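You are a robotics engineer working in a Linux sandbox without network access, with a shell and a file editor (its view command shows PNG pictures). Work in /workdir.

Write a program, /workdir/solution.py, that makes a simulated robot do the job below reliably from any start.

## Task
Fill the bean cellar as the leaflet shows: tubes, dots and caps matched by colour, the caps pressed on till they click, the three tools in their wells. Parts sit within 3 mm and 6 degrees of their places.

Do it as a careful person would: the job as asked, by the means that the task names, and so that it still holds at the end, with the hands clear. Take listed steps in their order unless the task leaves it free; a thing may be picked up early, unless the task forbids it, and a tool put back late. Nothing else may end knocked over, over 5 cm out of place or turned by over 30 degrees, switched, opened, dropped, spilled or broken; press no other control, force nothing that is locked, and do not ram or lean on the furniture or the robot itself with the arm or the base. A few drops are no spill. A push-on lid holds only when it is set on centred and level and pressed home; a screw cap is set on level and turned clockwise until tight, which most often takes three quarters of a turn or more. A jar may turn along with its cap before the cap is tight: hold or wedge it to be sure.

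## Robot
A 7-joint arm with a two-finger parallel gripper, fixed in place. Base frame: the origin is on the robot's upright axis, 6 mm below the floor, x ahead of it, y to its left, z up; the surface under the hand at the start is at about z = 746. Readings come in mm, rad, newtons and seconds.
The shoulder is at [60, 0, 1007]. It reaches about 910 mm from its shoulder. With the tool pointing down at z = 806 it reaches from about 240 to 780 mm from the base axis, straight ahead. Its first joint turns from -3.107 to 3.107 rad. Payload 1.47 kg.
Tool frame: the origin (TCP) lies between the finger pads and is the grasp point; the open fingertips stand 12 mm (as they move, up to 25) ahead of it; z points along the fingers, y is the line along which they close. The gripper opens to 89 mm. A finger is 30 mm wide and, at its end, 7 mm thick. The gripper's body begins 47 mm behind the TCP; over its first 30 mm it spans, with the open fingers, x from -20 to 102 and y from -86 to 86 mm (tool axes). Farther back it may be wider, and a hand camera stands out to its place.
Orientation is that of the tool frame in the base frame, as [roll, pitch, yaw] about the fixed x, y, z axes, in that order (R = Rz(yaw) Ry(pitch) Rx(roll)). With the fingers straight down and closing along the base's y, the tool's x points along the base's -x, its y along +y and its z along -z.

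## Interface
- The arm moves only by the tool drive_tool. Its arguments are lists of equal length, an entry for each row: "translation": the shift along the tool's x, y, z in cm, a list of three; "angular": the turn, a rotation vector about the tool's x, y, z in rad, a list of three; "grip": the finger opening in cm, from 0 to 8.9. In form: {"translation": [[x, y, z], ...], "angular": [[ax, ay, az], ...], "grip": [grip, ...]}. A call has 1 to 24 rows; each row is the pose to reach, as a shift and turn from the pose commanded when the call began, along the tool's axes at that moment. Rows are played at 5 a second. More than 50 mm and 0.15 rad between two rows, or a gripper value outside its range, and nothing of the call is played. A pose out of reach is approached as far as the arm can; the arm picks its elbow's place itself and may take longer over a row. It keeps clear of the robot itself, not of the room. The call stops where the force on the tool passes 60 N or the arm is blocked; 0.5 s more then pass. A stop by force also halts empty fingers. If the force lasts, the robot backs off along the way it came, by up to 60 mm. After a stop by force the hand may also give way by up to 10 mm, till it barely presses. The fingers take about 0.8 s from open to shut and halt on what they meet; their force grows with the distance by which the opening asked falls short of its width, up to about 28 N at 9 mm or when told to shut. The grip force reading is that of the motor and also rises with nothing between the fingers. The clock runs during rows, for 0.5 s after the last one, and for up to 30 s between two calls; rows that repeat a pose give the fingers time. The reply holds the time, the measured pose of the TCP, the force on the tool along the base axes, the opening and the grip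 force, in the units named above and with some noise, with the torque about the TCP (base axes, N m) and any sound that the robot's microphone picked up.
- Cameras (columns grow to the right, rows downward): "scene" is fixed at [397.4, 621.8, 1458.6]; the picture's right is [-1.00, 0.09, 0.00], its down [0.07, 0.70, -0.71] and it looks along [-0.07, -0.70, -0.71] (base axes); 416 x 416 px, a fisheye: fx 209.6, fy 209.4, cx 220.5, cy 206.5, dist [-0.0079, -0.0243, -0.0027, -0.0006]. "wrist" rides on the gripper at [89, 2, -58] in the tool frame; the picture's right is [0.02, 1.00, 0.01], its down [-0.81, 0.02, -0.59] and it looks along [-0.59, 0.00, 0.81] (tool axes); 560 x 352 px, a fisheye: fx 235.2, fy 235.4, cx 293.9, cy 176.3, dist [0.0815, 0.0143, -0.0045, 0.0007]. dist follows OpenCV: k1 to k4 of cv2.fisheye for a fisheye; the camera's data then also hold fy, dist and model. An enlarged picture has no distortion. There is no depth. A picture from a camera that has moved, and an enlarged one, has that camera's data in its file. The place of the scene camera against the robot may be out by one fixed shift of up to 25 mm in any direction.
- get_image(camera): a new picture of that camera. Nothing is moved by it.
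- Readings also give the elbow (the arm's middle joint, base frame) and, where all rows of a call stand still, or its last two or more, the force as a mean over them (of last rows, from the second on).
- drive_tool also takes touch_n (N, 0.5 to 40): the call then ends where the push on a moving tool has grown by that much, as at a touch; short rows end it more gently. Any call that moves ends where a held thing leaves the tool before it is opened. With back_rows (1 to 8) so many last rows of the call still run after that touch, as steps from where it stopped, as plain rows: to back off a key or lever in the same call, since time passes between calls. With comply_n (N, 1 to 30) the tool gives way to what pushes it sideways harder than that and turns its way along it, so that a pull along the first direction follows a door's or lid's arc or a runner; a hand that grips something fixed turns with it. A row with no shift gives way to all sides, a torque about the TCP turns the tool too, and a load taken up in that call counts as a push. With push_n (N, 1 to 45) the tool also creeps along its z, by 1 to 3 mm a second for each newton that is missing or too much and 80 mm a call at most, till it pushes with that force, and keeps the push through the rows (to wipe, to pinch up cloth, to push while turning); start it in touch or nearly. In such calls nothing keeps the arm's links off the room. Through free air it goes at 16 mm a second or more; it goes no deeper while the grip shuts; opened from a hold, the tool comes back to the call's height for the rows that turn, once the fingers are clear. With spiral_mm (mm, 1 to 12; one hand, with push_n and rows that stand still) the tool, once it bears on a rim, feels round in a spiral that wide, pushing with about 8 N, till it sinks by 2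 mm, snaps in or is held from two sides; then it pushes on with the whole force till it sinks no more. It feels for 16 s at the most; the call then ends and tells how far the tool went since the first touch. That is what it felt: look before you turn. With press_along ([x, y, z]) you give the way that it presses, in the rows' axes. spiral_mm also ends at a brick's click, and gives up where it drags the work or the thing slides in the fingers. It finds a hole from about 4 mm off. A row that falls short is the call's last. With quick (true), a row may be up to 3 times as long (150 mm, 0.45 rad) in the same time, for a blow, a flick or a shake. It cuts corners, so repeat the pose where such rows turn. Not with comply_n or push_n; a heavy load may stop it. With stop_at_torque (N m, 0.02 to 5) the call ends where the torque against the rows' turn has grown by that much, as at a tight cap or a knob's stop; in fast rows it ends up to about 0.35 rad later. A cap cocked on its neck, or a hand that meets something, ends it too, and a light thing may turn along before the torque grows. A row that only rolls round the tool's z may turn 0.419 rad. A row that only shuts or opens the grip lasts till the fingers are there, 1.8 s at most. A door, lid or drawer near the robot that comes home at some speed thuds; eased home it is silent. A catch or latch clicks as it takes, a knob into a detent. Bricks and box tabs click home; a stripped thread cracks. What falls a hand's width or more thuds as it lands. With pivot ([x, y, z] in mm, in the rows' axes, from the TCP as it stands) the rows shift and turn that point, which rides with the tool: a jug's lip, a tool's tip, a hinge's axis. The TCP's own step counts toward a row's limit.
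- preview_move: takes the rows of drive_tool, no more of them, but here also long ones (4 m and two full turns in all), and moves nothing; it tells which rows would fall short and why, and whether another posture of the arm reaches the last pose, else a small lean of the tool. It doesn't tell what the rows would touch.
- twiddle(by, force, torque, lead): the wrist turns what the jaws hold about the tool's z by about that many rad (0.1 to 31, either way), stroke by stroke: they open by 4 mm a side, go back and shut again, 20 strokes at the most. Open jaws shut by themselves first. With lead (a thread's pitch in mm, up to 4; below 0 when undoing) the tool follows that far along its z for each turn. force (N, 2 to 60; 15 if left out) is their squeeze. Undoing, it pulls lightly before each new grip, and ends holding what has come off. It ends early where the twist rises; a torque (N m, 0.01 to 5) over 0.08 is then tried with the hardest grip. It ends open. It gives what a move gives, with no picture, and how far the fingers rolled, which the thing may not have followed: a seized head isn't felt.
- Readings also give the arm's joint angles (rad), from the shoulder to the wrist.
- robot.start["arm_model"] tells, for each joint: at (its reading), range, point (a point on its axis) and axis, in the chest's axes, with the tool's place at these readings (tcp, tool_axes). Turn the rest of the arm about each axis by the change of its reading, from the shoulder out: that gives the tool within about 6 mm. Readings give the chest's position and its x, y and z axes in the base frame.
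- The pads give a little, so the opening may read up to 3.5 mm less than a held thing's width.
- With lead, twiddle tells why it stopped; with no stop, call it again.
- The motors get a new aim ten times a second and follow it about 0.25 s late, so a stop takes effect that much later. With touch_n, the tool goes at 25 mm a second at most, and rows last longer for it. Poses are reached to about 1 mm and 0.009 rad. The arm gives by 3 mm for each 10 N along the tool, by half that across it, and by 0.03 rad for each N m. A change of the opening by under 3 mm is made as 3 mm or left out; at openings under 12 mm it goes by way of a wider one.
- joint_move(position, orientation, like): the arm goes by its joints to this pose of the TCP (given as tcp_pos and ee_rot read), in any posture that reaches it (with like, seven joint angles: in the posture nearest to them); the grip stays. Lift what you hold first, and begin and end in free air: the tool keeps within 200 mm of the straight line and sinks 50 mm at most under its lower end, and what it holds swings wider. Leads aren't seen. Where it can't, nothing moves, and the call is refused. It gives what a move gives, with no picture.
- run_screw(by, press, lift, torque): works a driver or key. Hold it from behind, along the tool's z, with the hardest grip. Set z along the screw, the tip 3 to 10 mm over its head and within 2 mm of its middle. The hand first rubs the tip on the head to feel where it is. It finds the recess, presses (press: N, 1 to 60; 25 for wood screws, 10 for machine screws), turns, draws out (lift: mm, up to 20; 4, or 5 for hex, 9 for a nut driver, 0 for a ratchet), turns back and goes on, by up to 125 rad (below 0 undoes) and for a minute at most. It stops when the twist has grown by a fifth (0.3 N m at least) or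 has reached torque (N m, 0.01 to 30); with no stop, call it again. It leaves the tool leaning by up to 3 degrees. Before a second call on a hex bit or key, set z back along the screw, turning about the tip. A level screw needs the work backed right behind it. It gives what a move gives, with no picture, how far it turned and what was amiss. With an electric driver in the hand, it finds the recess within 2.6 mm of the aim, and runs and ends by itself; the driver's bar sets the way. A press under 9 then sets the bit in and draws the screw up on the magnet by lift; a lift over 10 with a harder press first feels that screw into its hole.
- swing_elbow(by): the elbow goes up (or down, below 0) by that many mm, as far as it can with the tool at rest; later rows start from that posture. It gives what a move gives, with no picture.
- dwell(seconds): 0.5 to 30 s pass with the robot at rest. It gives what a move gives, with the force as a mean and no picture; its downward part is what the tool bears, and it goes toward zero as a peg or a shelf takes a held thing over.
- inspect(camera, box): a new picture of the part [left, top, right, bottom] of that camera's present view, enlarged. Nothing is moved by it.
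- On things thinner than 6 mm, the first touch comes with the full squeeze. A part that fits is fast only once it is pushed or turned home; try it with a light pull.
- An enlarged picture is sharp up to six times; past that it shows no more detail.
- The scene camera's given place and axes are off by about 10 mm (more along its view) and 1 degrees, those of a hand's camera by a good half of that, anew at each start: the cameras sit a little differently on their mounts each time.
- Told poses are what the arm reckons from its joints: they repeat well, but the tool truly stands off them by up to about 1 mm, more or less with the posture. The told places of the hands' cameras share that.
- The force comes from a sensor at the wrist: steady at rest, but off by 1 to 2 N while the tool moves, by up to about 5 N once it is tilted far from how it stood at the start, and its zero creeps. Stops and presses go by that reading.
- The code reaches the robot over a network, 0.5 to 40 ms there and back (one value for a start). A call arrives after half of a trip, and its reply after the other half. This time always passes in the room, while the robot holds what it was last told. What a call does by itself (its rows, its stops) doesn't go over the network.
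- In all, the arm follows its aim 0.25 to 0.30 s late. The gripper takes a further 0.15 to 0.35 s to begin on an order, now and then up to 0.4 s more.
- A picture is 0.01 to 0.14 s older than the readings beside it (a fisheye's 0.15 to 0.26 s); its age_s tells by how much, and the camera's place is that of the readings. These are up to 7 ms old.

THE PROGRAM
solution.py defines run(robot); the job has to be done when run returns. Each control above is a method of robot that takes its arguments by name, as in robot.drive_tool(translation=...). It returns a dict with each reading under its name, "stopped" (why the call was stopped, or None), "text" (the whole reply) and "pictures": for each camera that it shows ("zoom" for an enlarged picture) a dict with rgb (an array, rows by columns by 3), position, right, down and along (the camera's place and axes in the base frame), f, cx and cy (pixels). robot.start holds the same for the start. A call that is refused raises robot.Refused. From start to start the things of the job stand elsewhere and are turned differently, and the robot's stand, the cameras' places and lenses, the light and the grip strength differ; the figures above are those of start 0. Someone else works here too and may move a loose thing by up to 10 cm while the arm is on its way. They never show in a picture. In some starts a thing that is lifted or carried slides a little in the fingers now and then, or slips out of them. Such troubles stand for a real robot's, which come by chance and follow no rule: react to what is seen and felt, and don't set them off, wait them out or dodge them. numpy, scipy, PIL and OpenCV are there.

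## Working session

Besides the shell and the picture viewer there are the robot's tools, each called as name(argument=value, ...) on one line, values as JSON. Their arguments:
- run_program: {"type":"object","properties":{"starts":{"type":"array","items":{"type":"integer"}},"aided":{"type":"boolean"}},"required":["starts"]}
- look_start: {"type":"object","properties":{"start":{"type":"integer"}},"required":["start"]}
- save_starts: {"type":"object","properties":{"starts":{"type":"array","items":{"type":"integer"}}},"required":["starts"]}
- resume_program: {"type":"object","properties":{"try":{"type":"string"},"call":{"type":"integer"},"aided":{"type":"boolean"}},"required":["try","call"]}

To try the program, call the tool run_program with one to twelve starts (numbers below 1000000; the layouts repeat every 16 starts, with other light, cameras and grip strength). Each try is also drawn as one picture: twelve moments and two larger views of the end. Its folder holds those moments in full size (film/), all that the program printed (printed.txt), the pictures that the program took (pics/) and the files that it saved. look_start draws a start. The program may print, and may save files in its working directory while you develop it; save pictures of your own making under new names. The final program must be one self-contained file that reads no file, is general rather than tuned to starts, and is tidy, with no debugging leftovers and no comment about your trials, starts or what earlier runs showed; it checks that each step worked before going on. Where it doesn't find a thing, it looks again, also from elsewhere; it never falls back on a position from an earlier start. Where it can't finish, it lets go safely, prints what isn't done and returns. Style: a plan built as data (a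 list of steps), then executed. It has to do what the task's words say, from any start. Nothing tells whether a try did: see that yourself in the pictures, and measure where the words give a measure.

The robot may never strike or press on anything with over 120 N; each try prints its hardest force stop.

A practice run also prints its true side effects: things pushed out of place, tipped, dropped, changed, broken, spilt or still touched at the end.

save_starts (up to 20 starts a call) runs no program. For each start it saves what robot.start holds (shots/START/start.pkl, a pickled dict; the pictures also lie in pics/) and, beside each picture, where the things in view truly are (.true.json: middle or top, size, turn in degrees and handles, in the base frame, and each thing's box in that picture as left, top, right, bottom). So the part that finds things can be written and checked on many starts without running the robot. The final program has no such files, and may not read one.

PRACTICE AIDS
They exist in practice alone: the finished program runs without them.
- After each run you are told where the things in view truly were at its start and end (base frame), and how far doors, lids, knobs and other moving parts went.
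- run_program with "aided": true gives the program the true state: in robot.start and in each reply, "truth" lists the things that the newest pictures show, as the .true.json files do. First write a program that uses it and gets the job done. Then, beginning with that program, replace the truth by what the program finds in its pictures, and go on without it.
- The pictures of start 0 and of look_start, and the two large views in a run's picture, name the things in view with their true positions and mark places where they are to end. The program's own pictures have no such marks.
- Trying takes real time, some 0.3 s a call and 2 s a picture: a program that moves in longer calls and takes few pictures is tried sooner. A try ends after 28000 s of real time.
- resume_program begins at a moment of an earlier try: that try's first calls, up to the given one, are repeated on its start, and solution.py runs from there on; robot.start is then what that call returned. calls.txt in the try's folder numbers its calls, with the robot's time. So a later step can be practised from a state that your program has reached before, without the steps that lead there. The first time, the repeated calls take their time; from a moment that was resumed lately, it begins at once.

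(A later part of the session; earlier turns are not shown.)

run_program(starts=[35,36,37,39,40,41], aided=true)

```text
start 35: the program ran to its end; ended at 720 s after 443 calls; force stops 0; side effects: none; picture: runs/012_start35/film.png
truly, at the start (base frame, mm): bean cellar block middle [473.0, -124.0, 765.0], turned -15.0 degrees; red bean tube middle [554.0, 202.0, 796.0], turned -70.0 degrees; orange bean tube middle [458.0, 285.0, 790.0], turned -145.0 degrees; yellow bean tube middle [474.0, 141.0, 796.0], turned 42.0 degrees; green bean tube middle [610.0, 93.0, 790.0], turned -40.0 degrees; blue bean tube middle [547.0, 134.0, 796.0], turned 19.0 degrees; purple bean tube middle [467.0, 72.0, 796.0], turned 0.0 degrees; bean funnel middle [577.0, -424.0, 781.0], turned -107.0 degrees; bean mister middle [530.0, 286.0, 783.0], turned -85.0 degrees; grinder brush middle [369.0, 97.0, 793.0], turned -128.0 degrees; red tube cap middle [488.0, -326.0, 770.0], turned 167.0 degrees; orange tube cap middle [448.0, -467.0, 770.0], turned 22.0 degrees; yellow tube cap middle [371.0, -488.0, 770.0], turned -41.0 degrees; green tube cap middle [380.0, -418.0, 770.0], turned 67.0 degrees; blue tube cap middle [423.0, -321.0, 770.0], turned -71.0 degrees; purple tube cap middle [477.0, -403.0, 770.0], turned 74.0 degrees
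truly, at the end (base frame, mm): bean cellar block middle [473.0, -124.0, 765.0], turned -15.0 degrees; red bean tube middle [366.0, -64.0, 803.0], turned -123.0 degrees; orange bean tube middle [412.0, -77.0, 803.0], turned 164.0 degrees; yellow bean tube middle [457.0, -89.0, 803.0], turned -9.0 degrees; green bean tube middle [504.0, -102.0, 803.0], turned -64.0 degrees; blue bean tube middle [550.0, -114.0, 803.0], turned -11.0 degrees; purple bean tube middle [595.0, -127.0, 803.0], turned -26.0 degrees; bean funnel middle [378.0, -132.0, 788.0], turned -173.0 degrees; bean mister middle [465.0, -155.0, 796.0], turned 140.0 degrees; grinder brush middle [552.0, -178.0, 801.0], turned 109.0 degrees; red tube cap middle [366.0, -64.0, 846.0], turned -170.0 degrees; orange tube cap middle [412.0, -77.0, 846.0], turned -1.0 degrees; yellow tube cap middle [457.0, -89.0, 846.0], turned 0.0 degrees; green tube cap middle [504.0, -102.0, 846.0], turned 105.0 degrees; blue tube cap middle [550.0, -114.0, 846.0], turned -45.0 degrees; purple tube cap middle [595.0, -127.0, 846.0], turned 103.0 degrees
orange cap, attempt 1: it is no longer where it was
The bean cellar is filled.
missed taps 4 snaps [18, 29, 19, 18, 17, 22] real 1274 cpu 62 207:!

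start 36: the program ran to its end; ended at 470 s after 263 calls; force stops 0; side effects: none; picture: runs/012_start36/film.png
truly, at the start (base frame, mm): bean cellar block middle [540.0, 379.0, 765.0], turned 9.0 degrees; red bean tube middle [323.0, 667.0, 792.0], turned 145.0 degrees; orange bean tube middle [234.0, 659.0, 787.0], turned -50.0 degrees; yellow bean tube middle [390.0, 546.0, 792.0], turned -138.0 degrees; green bean tube middle [497.0, 636.0, 787.0], turned 52.0 degrees; blue bean tube middle [374.0, 634.0, 792.0], turned -162.0 degrees; purple bean tube middle [339.0, 579.0, 792.0], turned 107.0 degrees; bean funnel middle [751.0, 239.0, 779.0], turned 147.0 degrees; bean mister middle [172.0, 582.0, 780.0], turned 159.0 degrees; grinder brush middle [330.0, 480.0, 790.0], turned -41.0 degrees; red tube cap middle [692.0, 148.0, 769.0], turned -112.0 degrees; orange tube cap middle [598.0, 149.0, 769.0], turned 122.0 degrees; yellow tube cap middle [628.0, 111.0, 769.0], turned 13.0 degrees; green tube cap middle [748.0, 139.0, 769.0], turned 117.0 degrees; blue tube cap middle [630.0, 202.0, 769.0], turned -160.0 degrees; purple tube cap middle [712.0, 85.0, 769.0], turned -10.0 degrees
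truly, at the end (base frame, mm): bean cellar block middle [540.0, 379.0, 765.0], turned 9.0 degrees; red bean tube middle [432.0, 389.0, 798.0], turned 122.0 degrees; orange bean tube middle [474.0, 396.0, 798.0], turned -117.0 degrees; yellow bean tube middle [516.0, 402.0, 798.0], turned 172.0 degrees; green bean tube middle [557.0, 408.0, 798.0], turned 2.0 degrees; blue bean tube middle [598.0, 415.0, 798.0], turned 143.0 degrees; purple bean tube middle [356.0, 593.0, 775.0], turned 124.0 degrees; bean funnel middle [751.0, 239.0, 779.0], turned 147.0 degrees; bean mister middle [172.0, 582.0, 780.0], turned 159.0 degrees; grinder brush middle [330.0, 480.0, 790.0], turned -41.0 degrees; red tube cap middle [692.0, 148.0, 769.0], turned -112.0 degrees; orange tube cap middle [598.0, 149.0, 769.0], turned 122.0 degrees; yellow tube cap middle [628.0, 111.0, 769.0], turned 13.0 degrees; green tube cap middle [748.0, 139.0, 769.0], turned 117.0 degrees; blue tube cap middle [630.0, 202.0, 769.0], turned -160.0 degrees; purple tube cap middle [712.0, 85.0, 769.0], turned -10.0 degrees
purple tube, attempt 1: there is no room for the hand at its place
purple tube, attempt 2: there is no room for the hand at its place
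solution.py:570: RuntimeWarning: invalid value encountered in divide
  return np.sum(agree * seen * view.shows(pixels), 1) / seen.sum(1)
purple tube, attempt 3: it is no longer where it was
purple tube, attempt 4: there is no room for the hand at its place
purple tube, attempt 5: there is no room for the hand at its place
purple tube, attempt 6: it is no longer where it was
purple tube, attempt 7: it is no longer where it was
Not done: purple tube, red cap, orange cap, yellow cap, green cap, blue cap, purple cap, funnel, mister, brush
missed taps 0 snaps [] real 785 cpu 66 150:! ; 150:! ; 174:! ; 193:! ; 193:! ; 217:! ; 234:!

start 37: the program ran to its end; ended at 532 s after 295 calls; force stops 0; side effects: none; picture: runs/012_start37/film.png
truly, at the start (base frame, mm): bean cellar block middle [552.0, 301.0, 763.0], turned 37.0 degrees; red bean tube middle [345.0, 492.0, 793.0], turned 124.0 degrees; orange bean tube middle [308.0, 550.0, 793.0], turned -5.0 degrees; yellow bean tube middle [407.0, 532.0, 793.0], turned 123.0 degrees; green bean tube middle [559.0, 468.0, 788.0], turned 56.0 degrees; blue bean tube middle [381.0, 435.0, 793.0], turned 119.0 degrees; purple bean tube middle [371.0, 589.0, 793.0], turned -64.0 degrees; bean funnel middle [811.0, 146.0, 778.0], turned -176.0 degrees; bean mister middle [233.0, 483.0, 786.0], turned 19.0 degrees; grinder brush middle [289.0, 395.0, 791.0], turned -44.0 degrees; red tube cap middle [657.0, 55.0, 768.0], turned 119.0 degrees; orange tube cap middle [668.0, 146.0, 768.0], turned -115.0 degrees; yellow tube cap middle [622.0, 97.0, 768.0], turned 167.0 degrees; green tube cap middle [708.0, -33.0, 768.0], turned -45.0 degrees; blue tube cap middle [758.0, 16.0, 768.0], turned 156.0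 degrees; purple tube cap middle [720.0, 106.0, 768.0], turned 104.0 degrees
truly, at the end (base frame, mm): bean cellar block middle [552.0, 301.0, 763.0], turned 37.0 degrees; red bean tube middle [441.0, 254.0, 800.0], turned 85.0 degrees; orange bean tube middle [478.0, 282.0, 800.0], turned -33.0 degrees; yellow bean tube middle [516.0, 310.0, 800.0], turned 86.0 degrees; green bean tube middle [553.0, 340.0, 800.0], turned 50.0 degrees; blue bean tube middle [590.0, 367.0, 800.0], turned 103.0 degrees; purple bean tube middle [387.0, 593.0, 774.0], turned 97.0 degrees; bean funnel middle [811.0, 146.0, 778.0], turned -176.0 degrees; bean mister middle [233.0, 483.0, 786.0], turned 19.0 degrees; grinder brush middle [289.0, 395.0, 791.0], turned -44.0 degrees; red tube cap middle [657.0, 55.0, 768.0], turned 119.0 degrees; orange tube cap middle [668.0, 146.0, 768.0], turned -115.0 degrees; yellow tube cap middle [622.0, 97.0, 768.0], turned 167.0 degrees; green tube cap middle [708.0, -33.0, 768.0], turned -45.0 degrees; blue tube cap middle [758.0, 16.0, 768.0], turned 156.0 degrees; purple tube cap middle [720.0, 106.0, 768.0], turned 104.0 degrees
purple tube, attempt 1: there is no room for the hand at its place
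purple tube, attempt 2: there is no room for the hand at its place
solution.py:570: RuntimeWarning: invalid value encountered in divide
  return np.sum(agree * seen * view.shows(pixels), 1) / seen.sum(1)
purple tube, attempt 3: it is no longer where it was
purple tube, attempt 4: it is no longer where it was
purple tube, attempt 5: there is no room for the hand at its place
purple tube, attempt 6: it is no longer where it was
purple tube, attempt 8: there is no room for the hand at its place
Not done: purple tube, red cap, orange cap, yellow cap, green cap, blue cap, purple cap, funnel, mister, brush
missed taps 1 snaps [] real 880 cpu 77 156:! ; 156:! ; 179:! ; 195:! ; 214:! ; 236:! ; 287:!

start 39: the program ran to its end; ended at 158 s after 81 calls; force stops 0; side effects: none; picture: runs/012_start39/film.png
truly, at the start (base frame, mm): bean cellar block middle [478.0, 323.0, 761.0], turned -58.0 degrees; red bean tube middle [620.0, 35.0, 789.0], turned -172.0 degrees; orange bean tube middle [551.0, 137.0, 789.0], turned -172.0 degrees; yellow bean tube middle [190.0, 635.0, 784.0], turned -128.0 degrees; green bean tube middle [586.0, 86.0, 789.0], turned -14.0 degrees; blue bean tube middle [675.0, 72.0, 789.0], turned 53.0 degrees; purple bean tube middle [641.0, 123.0, 789.0], turned -37.0 degrees; bean funnel middle [266.0, 517.0, 775.0], turned -3.0 degrees; bean mister middle [484.0, 75.0, 782.0], turned -61.0 degrees; grinder brush middle [537.0, -4.0, 787.0], turned -40.0 degrees; red tube cap middle [199.0, 439.0, 766.0], turned 146.0 degrees; orange tube cap middle [227.0, 344.0, 766.0], turned 178.0 degrees; yellow tube cap middle [134.0, 435.0, 766.0], turned -43.0 degrees; green tube cap middle [239.0, 404.0, 766.0], turned 134.0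 degrees; blue tube cap middle [138.0, 484.0, 766.0], turned -164.0 degrees; purple tube cap middle [188.0, 393.0, 766.0], turned 15.0 degrees
truly, at the end (base frame, mm): bean cellar block middle [478.0, 323.0, 761.0], turned -58.0 degrees; red bean tube middle [620.0, 35.0, 789.0], turned -172.0 degrees; orange bean tube middle [551.0, 137.0, 789.0], turned -172.0 degrees; yellow bean tube middle [190.0, 635.0, 784.0], turned -128.0 degrees; green bean tube middle [586.0, 86.0, 789.0], turned -14.0 degrees; blue bean tube middle [675.0, 72.0, 789.0], turned 53.0 degrees; purple bean tube middle [641.0, 123.0, 789.0], turned -37.0 degrees; bean funnel middle [266.0, 517.0, 775.0], turned -3.0 degrees; bean mister middle [484.0, 75.0, 782.0], turned -61.0 degrees; grinder brush middle [537.0, -4.0, 787.0], turned -40.0 degrees; red tube cap middle [199.0, 439.0, 766.0], turned 146.0 degrees; orange tube cap middle [227.0, 344.0, 766.0], turned 178.0 degrees; yellow tube cap middle [134.0, 435.0, 766.0], turned -43.0 degrees; green tube cap middle [239.0, 404.0, 766.0], turned 134.0 degrees; blue tube cap middle [138.0, 484.0, 766.0], turned -164.0 degrees; purple tube cap middle [188.0, 393.0, 766.0], turned 15.0 degrees
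red tube, attempt 1: something was in the way
red tube, attempt 2: something was in the way
red tube, attempt 3: something was in the way
red tube, attempt 4: something was in the way
red tube, attempt 5: something was in the way
red tube, attempt 6: something was in the way
red tube, attempt 7: something was in the way
red tube, attempt 8: something was in the way
Not done: red tube, orange tube, yellow tube, green tube, blue tube, purple tube, red cap, orange cap, yellow cap, green cap, blue cap, purple cap, funnel, mister, brush
missed taps 0 snaps [] real 214 cpu 11 41:! ; 46:! ; 51:! ; 56:! ; 62:! ; 68:! ; 74:! ; 80:!

start 40: the program ran to its end; ended at 1346 s after 674 calls; force stops 0; side effects: none; picture: runs/012_start40/film.png
truly, at the start (base frame, mm): bean cellar block middle [462.0, -303.0, 762.0], turned 141.0 degrees; red bean tube middle [475.0, 60.0, 789.0], turned 129.0 degrees; orange bean tube middle [538.0, -2.0, 789.0], turned 123.0 degrees; yellow bean tube middle [471.0, -61.0, 789.0], turned 12.0 degrees; green bean tube middle [596.0, -159.0, 785.0], turned 152.0 degrees; blue bean tube middle [473.0, 0.0, 789.0], turned -100.0 degrees; purple bean tube middle [540.0, 58.0, 789.0], turned -50.0 degrees; bean funnel middle [463.0, -543.0, 776.0], turned -21.0 degrees; bean mister middle [384.0, 139.0, 778.0], turned 111.0 degrees; grinder brush middle [383.0, -44.0, 787.0], turned -179.0 degrees; red tube cap middle [312.0, -488.0, 767.0], turned -73.0 degrees; orange tube cap middle [392.0, -606.0, 767.0], turned -2.0 degrees; yellow tube cap middle [383.0, -534.0, 767.0], turned -67.0 degrees; green tube cap middle [319.0, -636.0, 767.0], turned 160.0 degrees; blue tube cap middle [358.0, -486.0, 767.0], turned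 -135.0 degrees; purple tube cap middle [299.0, -573.0, 767.0], turned -52.0 degrees
truly, at the end (base frame, mm): bean cellar block middle [462.0, -303.0, 762.0], turned 142.0 degrees; red bean tube middle [527.0, -389.0, 796.0], turned 82.0 degrees; orange bean tube middle [495.0, -362.0, 796.0], turned 84.0 degrees; yellow bean tube middle [462.0, -336.0, 796.0], turned -18.0 degrees; green bean tube middle [429.0, -311.0, 796.0], turned 130.0 degrees; blue bean tube middle [397.0, -284.0, 796.0], turned -138.0 degrees; purple bean tube middle [364.0, -258.0, 796.0], turned -96.0 degrees; bean funnel middle [463.0, -543.0, 776.0], turned -21.0 degrees; bean mister middle [384.0, 139.0, 778.0], turned 111.0 degrees; grinder brush middle [383.0, -44.0, 787.0], turned -179.0 degrees; red tube cap middle [527.0, -389.0, 834.0], turned -91.0 degrees; orange tube cap middle [392.0, -607.0, 767.0], turned -2.0 degrees; yellow tube cap middle [383.0, -534.0, 767.0], turned -67.0 degrees; green tube cap middle [319.0, -636.0, 767.0], turned 160.0 degrees; blue tube cap middle [358.0, -486.0, 767.0], turned -135.0 degrees; purple tube cap middle [299.0, -573.0, 767.0], turned -52.0 degrees
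blue tube, attempt 1: it is no longer where it was
solution.py:570: RuntimeWarning: invalid value encountered in divide
  return np.sum(agree * seen * view.shows(pixels), 1) / seen.sum(1)
blue tube, attempt 2: it is no longer where it was
blue tube, attempt 3: it was not found
blue tube, attempt 4: it was not found
blue tube, attempt 5: it was not found
blue tube, attempt 6: it is no longer where it was
blue tube, attempt 7: it is no longer where it was
orange cap, attempt 1: its tube is not in place
orange tube, attempt 2: it is no longer where it was
orange cap, attempt 2: something was in the way
orange cap, attempt 3: something was in the way
orange cap, attempt 4: something was in the way
orange cap, attempt 5: something was in the way
orange cap, attempt 6: something was in the way
orange cap, attempt 7: something was in the way
orange cap, attempt 8: something was in the way
Not done: orange cap, yellow cap, green cap, blue cap, purple cap, funnel, mister, brush
missed taps 2 snaps [33] real 2473 cpu 801 126:! ; 169:! ; 240:! ; 302:! ; 365:! ; 395:! ; 462:! ; 577:! ; 592:! ; 623:! ; 630:! ; 638:! ; 647:! ; 656:! ; 665:! ; 673:!

start 41: the program ran to its end; ended at 920 s after 475 calls; force stops 0; side effects: none; picture: runs/012_start41/film.png
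truly, at the start (base frame, mm): bean cellar block middle [406.0, 279.0, 755.0], turned -43.0 degrees; red bean tube middle [597.0, 181.0, 785.0], turned 172.0 degrees; orange bean tube middle [647.0, 135.0, 785.0], turned -115.0 degrees; yellow bean tube middle [647.0, 234.0, 785.0], turned 124.0 degrees; green bean tube middle [382.0, 484.0, 780.0], turned 51.0 degrees; blue bean tube middle [696.0, 188.0, 785.0], turned 55.0 degrees; purple bean tube middle [696.0, 89.0, 785.0], turned -13.0 degrees; bean funnel middle [229.0, 555.0, 770.0], turned -174.0 degrees; bean mister middle [542.0, 98.0, 778.0], turned -3.0 degrees; grinder brush middle [617.0, 28.0, 783.0], turned 169.0 degrees; red tube cap middle [218.0, 432.0, 760.0], turned 147.0 degrees; orange tube cap middle [133.0, 521.0, 760.0], turned -125.0 degrees; yellow tube cap middle [123.0, 424.0, 760.0], turned 28.0 degrees; green tube cap middle [150.0, 375.0, 760.0], turned 0.0 degrees; blue tube cap middle [80.0, 476.0, 760.0], turned -101.0 degrees; purple tube cap middle [162.0, 466.0, 760.0], turned 78.0 degrees
truly, at the end (base frame, mm): bean cellar block middle [406.0, 280.0, 755.0], turned -43.0 degrees; red bean tube middle [340.0, 380.0, 792.0], turned -153.0 degrees; orange bean tube middle [374.0, 348.0, 792.0], turned -178.0 degrees; yellow bean tube middle [408.0, 317.0, 792.0], turned 77.0 degrees; green bean tube middle [443.0, 285.0, 792.0], turned -52.0 degrees; blue bean tube middle [477.0, 253.0, 792.0], turned -6.0 degrees; purple bean tube middle [511.0, 222.0, 792.0], turned -64.0 degrees; bean funnel middle [229.0, 555.0, 770.0], turned -174.0 degrees; bean mister middle [542.0, 98.0, 778.0], turned -3.0 degrees; grinder brush middle [617.0, 28.0, 783.0], turned 169.0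 degrees; red tube cap middle [340.0, 380.0, 834.0], turned 38.0 degrees; orange tube cap middle [132.0, 521.0, 760.0], turned -122.0 degrees; yellow tube cap middle [123.0, 424.0, 760.0], turned 28.0 degrees; green tube cap middle [150.0, 375.0, 760.0], turned 0.0 degrees; blue tube cap middle [80.0, 476.0, 760.0], turned -101.0 degrees; purple tube cap middle [162.0, 466.0, 760.0], turned 78.0 degrees
orange cap, attempt 1: its tube is not in place
solution.py:570: RuntimeWarning: invalid value encountered in divide
  return np.sum(agree * seen * view.shows(pixels), 1) / seen.sum(1)
orange tube, attempt 2: something was in the way
orange tube, attempt 3: it is no longer where it was
orange tube, attempt 4: it is no longer where it was
orange tube, attempt 5: it is no longer where it was
orange tube, attempt 6: it is no longer where it was
orange tube, attempt 7: it is no longer where it was
orange cap, attempt 2: its tube is not in place
Not done: orange tube, orange cap, yellow cap, green cap, blue cap, purple cap, funnel, mister, brush
missed taps 2 snaps [41] real 1610 cpu 310 223:! ; 302:the forearm leant on something, up to 31 N ; 302:hardest press of base, trunk or arm so far: 31 N ; 302:! ; 303:the forearm leant on something, up to 31 N ; 303:hardest press of base, trunk or arm so far: 31 N ; 304:hardest press of base, trunk or arm so far: 31 N ; 305:hardest press of base, trunk or arm so far: 31 N ; 306:hardest press of base, trunk or arm so far: 31 N ; 307:! ; 308:hardest press of base, trunk or arm so far: 31 N ; 309:hardest press of base, trunk or arm so far: 31 N ; 310:hardest press of base, trunk or arm so far: 31 N ; 311:hardest press of base, trunk or ar
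```

```bash
cd /workdir && wc -l src/*.py && cat src/a_geometry.py src/b_view.py src/bw_hand.py src/c_block.py
```

```text
   86 src/a_geometry.py
   77 src/b_view.py
   41 src/bw_hand.py
  129 src/c_block.py
  147 src/d_shapes.py
  148 src/e_match.py
   85 src/f_fit.py
  147 src/g_arm.py
   91 src/h_grasp.py
  528 src/i_job.py
 1479 total
"""Fill the bean cellar: six tubes, six caps and three tools, in the leaflet's order.

The hand camera is calibrated on the holes of the block, the parts are found in a
survey of the table, and each part is measured again just before it is taken, while
it is held and after it is set down.  Lengths are in mm, angles in rad, forces in N.
"""
import collections
import functools
import itertools
import re
from dataclasses import dataclass, field, replace

import cv2
import numpy as np
from scipy import ndimage
from scipy.optimize import least_squares, linear_sum_assignment
from scipy.spatial.transform import Rotation

# ---------------------------------------------------------------- geometry

SHOULDER = np.array([60.0, 0.0, 1007.0])
UP = np.array([0.0, 0.0, 1.0])
ROUGH_TABLE_Z = 746.0


def wrap(angle):
    return (angle + np.pi) % (2 * np.pi) - np.pi


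def unit(vector):
    return vector / np.maximum(np.linalg.norm(vector, axis=-1, keepdims=True), 1e-12)


def heading(angle):
    return np.stack([np.cos(angle), np.sin(angle), np.zeros_like(angle)], -1)


def azimuth(point):
    return np.arctan2(point[1] - SHOULDER[1], point[0] - SHOULDER[0])


def radius(point):
    return np.hypot(point[0] - SHOULDER[0], point[1] - SHOULDER[1])


def polar(angle, distance, z):
    return at_height(SHOULDER + distance * heading(angle), z)


def at_height(point, z):
    return np.array([point[0], point[1], z])


def turn(rotvec):
    return Rotation.from_rotvec(rotvec).as_matrix()


def angle_between(a, b):
    return np.arctan2(np.linalg.norm(np.cross(a, b)), a @ b)


def swing(a, b):
    """The least rotation that takes direction a to direction b."""
    return turn(unit(np.cross(a, b)) * angle_between(a, b))


def tool_axes(yaw, tilt=0.0):
    """Fingers down and the camera on the side of yaw; tilt swings the fingers to that side."""
    return Rotation.from_euler("xyz", [np.pi, -tilt, yaw]).as_matrix()


def lattice(*ticks):
    return np.stack(np.meshgrid(*ticks, indexing="ij"), -1).reshape(-1, len(ticks)).astype(float)


def ramp(value, low, high):
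    return np.clip((value - low) / (high - low), 0, 1).astype(np.float32)


def peaks(score, spacing, count, floor):
    """(row, column) of the highest local maxima of a map."""
    rows, cols = np.nonzero((score == ndimage.maximum_filter(score, spacing)) & (score > floor))
    order = np.argsort(-score[rows, cols])[:count]
    return list(zip(rows[order], cols[order]))


# ---------------------------------------------------------------- pictures


class View:
    """A picture with its camera; fix is the camera's shift and turn against its told place."""

    def __init__(self, picture, fix=np.zeros(6)):
        self.picture = picture
        self.rgb = picture["rgb"]
        told = np.array([picture["right"], picture["down"], picture["along"]], float).T
        self.eye = np.asarray(picture["position"], float) + told @ fix[:3]
        self.axes = told @ turn(fix[3:])
        self.focal = np.array([picture["f"], picture.get("fy", picture["f"])])
        self.middle = np.array([picture["cx"], picture["cy"]])
        self.size = np.array(self.rgb.shape[1::-1])

    def project(self, points):
        local = (np.asarray(points) - self.eye) @ self.axes
        if "dist" in self.picture:
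            off_axis = np.hypot(local[..., 0], local[..., 1]) + 1e-9
            theta = np.minimum(np.arctan2(off_axis, local[..., 2]), 1.6)
            gain = theta * np.polyval([*self.picture["dist"][::-1], 1.0], theta ** 2) / off_axis
        else:
            gain = 1.0 / np.maximum(local[..., 2], 1.0)
        return self.middle + self.focal * local[..., :2] * gain[..., None]

    def shows(self, pixels):
        """Whether pixels lie in the picture and are not covered by the hand."""
        inside = np.all((pixels > 1) & (pixels < self.size - 2), -1)
        if "covered" in self.picture:
            inside &= sample(self.picture["covered"], pixels) == 0
        return inside

    def cover(self, clouds):
        """A mask of the pixels that convex things, given as clouds of points, cover."""
        mask = np.zeros(self.rgb.shape[:2], np.uint8)
        for cloud in clouds:
            pixels = np.clip(self.project(cloud), -5000, 5000)
            cv2.fillConvexPoly(mask, cv2.convexHull(np.rint(pixels).astype(np.int32)), 255)
        return mask


def sight_lines(eye, points):
    """For each point, places on the first stretch of its way to the eye."""
    return points[:, None] + unit(eye - points)[:, None] * np.geomspace(1.0, 130.0, 40)[:, None]


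def sample(image, pixels):
    """Bilinear values of an image at an array of (column, row) places."""
    flat = np.clip(pixels, -1e4, 1e4).reshape(-1, 2).astype(np.float32)
    grid = np.pad(flat, ((0, -len(flat) % 512), (0, 0))).reshape(-1, 512, 2)
    values = cv2.remap(image, grid, None, cv2.INTER_LINEAR, borderMode=cv2.BORDER_REPLICATE)
    values = values.reshape(-1, *image.shape[2:])[:len(flat)]
    return values.reshape(*pixels.shape[:-1], *image.shape[2:])


def edge_profiles(view, points, outward, span):
    """Colours along lines of +-span mm across the picture of an outline.

    Returns the outline's pixels, the lines' pixel step per mm, the offsets and the colours.
    """
    pixels = view.project(points)
    normal = unit(view.project(points + 0.1 * outward) - pixels)
    step = normal * (view.focal[0] / np.linalg.norm(points - view.eye, axis=1))[:, None]
    offsets = np.linspace(-span, span, 61)
    lines = pixels[:, None] + step[:, None] * offsets[None, :, None]
    return pixels, step, offsets, sample(view.rgb.astype(np.float32), lines)


def crest(strength, offsets):
    """Offset and height of the highest crest in each row, to a fraction of a sample."""
    best = strength[:, 1:-1].argmax(1) + 1
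    left, top, right = (strength[np.arange(len(best)), best + k] for k in (-1, 0, 1))
    shift = np.clip(0.5 * (right - left) / np.maximum(2 * top - left - right, 1e-9), -1, 1)
    return offsets[best] + shift * (offsets[1] - offsets[0]), np.where((top >= left) & (top >= right), top, 0)


# ---------------------------------------------------------------- the hand's bulk


def fingertip_reach(opening):
    """How far the fingertips stand ahead of the TCP; they swing on 55 mm links."""
    return np.sqrt(55.0 ** 2 - (opening / 2 - 9.0) ** 2) - 30.0


def hand_boxes(opening):
    """Boxes (low corner, high corner; tool axes) that hold the fingers, the body and the camera."""
    tip, pad = fingertip_reach(opening), opening / 2
    finger = [((-15, pad, tip - 20), (15, pad + 8, tip)),
              ((-16, pad, tip - 42), (16, pad + 15, tip - 20)),
              ((-20, pad, tip - 60), (20, pad + 28, tip - 42)),
              ((-20, pad, -110), (20, pad + 45, tip - 60))]
    mirrored = [((x0, -y1, z0), (x1, -y0, z1)) for (x0, y0, z0), (x1, y1, z1) in finger]
    body = [((-22, -60, -77), (22, 60, -47)), ((-65, -65, -260), (45, 65, -77)),
            ((68, -32, -115), (114, 32, -44))]
    return np.array(finger + mirrored + body, float)


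def box_corners(boxes):
    return np.array([list(itertools.product(*box.T)) for box in boxes])


def box_distance(points, boxes):
    """Each point's distance from the nearest box, below 0 inside it."""
    outside = np.maximum(boxes[:, 0] - points[..., None, :], points[..., None, :] - boxes[:, 1])
    return (np.linalg.norm(np.maximum(outside, 0), axis=-1) + np.minimum(outside.max(-1), 0)).min(-1)


def fingers_hide(view, points):
    """Whether a finger stands between the points and the camera."""
    position, axes, opening = view.picture["hand"]
    eye = (view.eye - position) @ axes
    ways = (points - view.eye) @ axes + 1e-9
    cuts = (hand_boxes(opening + 1.5)[:8] - eye) / ways[:, None, None]
    enter, leave = cuts.min(2).max(2), cuts.max(2).min(2)
    return np.any((enter < leave) & (enter > 0) & (enter < 1), 1)


# ---------------------------------------------------------------- the block

# Drawing of the block's top at scale 1, as (x, y, radius); the scale is measured.
BLOCK_SIZE = np.array([280.0, 115.0, 40.0])
HOLES = np.array([[-112.5 + 45 * i, 28.0, 15.6] for i in range(6)])
WELLS = np.array([[-85.0, -30.0, 10.1], [0.0, -30.0, 11.5], [85.0, -30.0, 7.5]])
DOTS = np.array([[x, 3.0, 5.0] for x in HOLES[:, 0]])
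MARKS = np.vstack([HOLES, WELLS, DOTS])
OPENINGS = tuple(range(9))
DOT_MARKS = tuple(range(9, 15))


@dataclass(frozen=True)
class Block:
    top: np.ndarray
    yaw: float
    scale: float

    def point(self, drawn):
        drawn = self.scale * np.asarray(drawn, float)
        return self.top + drawn[..., :1] * heading(self.yaw) + drawn[..., 1:2] * heading(self.yaw + np.pi / 2)

    def rim(self):
        return self.point(BLOCK_SIZE[:2] / 2 * list(itertools.product((-1, -0.5, 0, 0.5, 1), (-1, 1))))

    def circles(self, marks, count=40):
        """Points on the edges of the given marks, with the edges' tangents."""
        ring = heading(self.yaw + np.arange(count) * 2 * np.pi / count)
        drawn = MARKS[list(marks)]
        points = self.point(drawn)[:, None] + self.scale * drawn[:, 2, None, None] * ring
        return points.reshape(-1, 3), np.tile(np.cross(UP, ring), (len(drawn), 1))

    def changed(self, by):
        return Block(self.top + by[:3], self.yaw + by[3] / 100, self.scale + by[4] / 100)

    def hides(self, eye, points, margin):
        """Whether the block, grown by a margin, stands between the points and the eye."""
        middle = self.top - self.scale * BLOCK_SIZE[2] / 2 * UP
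        local = (sight_lines(eye, points) - middle) @ turn(self.yaw * UP)
        return np.any(np.all(np.abs(local) < self.scale * BLOCK_SIZE / 2 + margin, 2), 1)

    @property
    def table_z(self):
        return self.top[2] - self.scale * BLOCK_SIZE[2]


def darkness(shade, size):
    """How much darker a disc of this radius (cells) is than its surroundings, on every side."""
    contrast = []
    for way in heading(np.arange(12) * np.pi / 6)[:, :2]:
        outer, inner = (np.roll(shade, tuple(np.rint(way * r).astype(int)), (0, 1))
                        for r in (1.15 * size + 1.2, 0.75 * size - 0.8))
        contrast.append(np.minimum(outer - inner, 0.8))
    return cv2.GaussianBlur(np.sort(contrast, 0)[:6].mean(0), (0, 0), 1.0)


def spot_block(view, centre, reach, cell=2.0):
    """The best match of the block's pattern of holes within reach of a point, or None."""
    ticks = np.arange(-reach, reach, cell)
    grid = centre + np.stack([*np.meshgrid(ticks, ticks), np.zeros((len(ticks),) * 2)], -1)
    pixels = view.project(grid)
    shade = np.log(sample(cv2.GaussianBlur(view.rgb.max(2).astype(np.float32), (0, 0), 0.7), pixels) + 8)
    maps = {size: darkness(shade, size / cell) * view.shows(pixels) for size in set(MARKS[:9, 2])}
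    spots = [grid[p] for p in peaks(maps[HOLES[0, 2]], 11, 20, 0.15)]
    best, best_score = None, 3.0
    for a, b in itertools.permutations(spots, 2):
        for first, last in itertools.combinations(range(6), 2):
            scale = np.linalg.norm(b - a) / (HOLES[last, 0] - HOLES[first, 0])
            if last - first < 3 or not 0.82 < scale < 1.18:
                continue
            block = Block(np.zeros(3), np.arctan2(*(b - a)[1::-1]), scale)
            block = replace(block, top=a - block.point(HOLES[first]))
            cells = (block.point(MARKS[:9]) - grid[0, 0])[:, :2] / cell
            match = np.array([sample(maps[size], at[None])[0] for size, at in zip(MARKS[:9, 2], cells)])
            score = np.maximum(match, 0).sum()
            if score > best_score and np.sum(match[:6] > 0.15) >= 5 and np.sum(match[6:] > 0.1) >= 2:
                best, best_score = block, score
    return best


@dataclass
class Edges:
    """Edge points found in a view for the points of an outline."""
    pixels: np.ndarray
    normals: np.ndarray
    good: np.ndarray

    def misfit(self, view, points):
        return np.sum((view.project(points) - self.pixels) * self.normals, 1)[self.good]


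def block_edges(view, block, marks, span):
    points, tangents = block.circles(marks)
    outward = unit(np.cross(tangents, view.eye - points))
    pixels, step, offsets, colours = edge_profiles(view, points, outward, span)
    slope = ndimage.gaussian_filter1d(colours, max(1.0, 7.0 / span), axis=1, order=1)
    is_opening = np.repeat(np.isin(marks, OPENINGS), len(points) // len(marks))
    strength = np.where(is_opening[:, None], slope.sum(2), np.abs(slope).sum(2))
    offset, height = crest(strength, offsets)
    found = pixels + step * offset[:, None]
    along = unit(view.project(points + 0.1 * tangents) - pixels)
    return Edges(found, along[:, ::-1] * (1, -1), view.shows(found) & (height > 0.3 * span))


def fit_block(view, block, marks, free, spans):
    """Fit the free ones of (x, y, z, yaw, scale); also gives the edges and the share that agrees."""
    basis = np.eye(5)[list(free)]
    for span in spans:
        edges = block_edges(view, block, marks, span)
        if edges.good.sum() < 40:
            return block, edges, 0.0
        fit = least_squares(lambda x: edges.misfit(view, block.changed(x @ basis).circles(marks)[0]),
                            np.zeros(len(basis)), loss="cauchy", f_scale=0.4 * span)
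        block = block.changed(fit.x @ basis)
    pixels_per_mm = view.focal[0] / np.linalg.norm(block.top - view.eye)
    return block, edges, np.mean(np.abs(fit.fun) < 0.5 * pixels_per_mm)


def calibrate(sightings, block):
    """The camera's fix and the block that best explain hole edges seen from many sides."""
    def misfit(x):
        points = block.changed(x[6:]).circles(OPENINGS)[0]
        fix = x[:6] * (1, 1, 1, 0.002, 0.002, 0.002)
        return np.concatenate([e.misfit(View(p, fix), points) for p, e in sightings] + [0.15 * x[:6]])

    fit = least_squares(misfit, np.zeros(11), loss="soft_l1", f_scale=0.5)
    return fit.x[:6] * (1, 1, 1, 0.002, 0.002, 0.002), block.changed(fit.x[6:]), np.median(np.abs(fit.fun))
```

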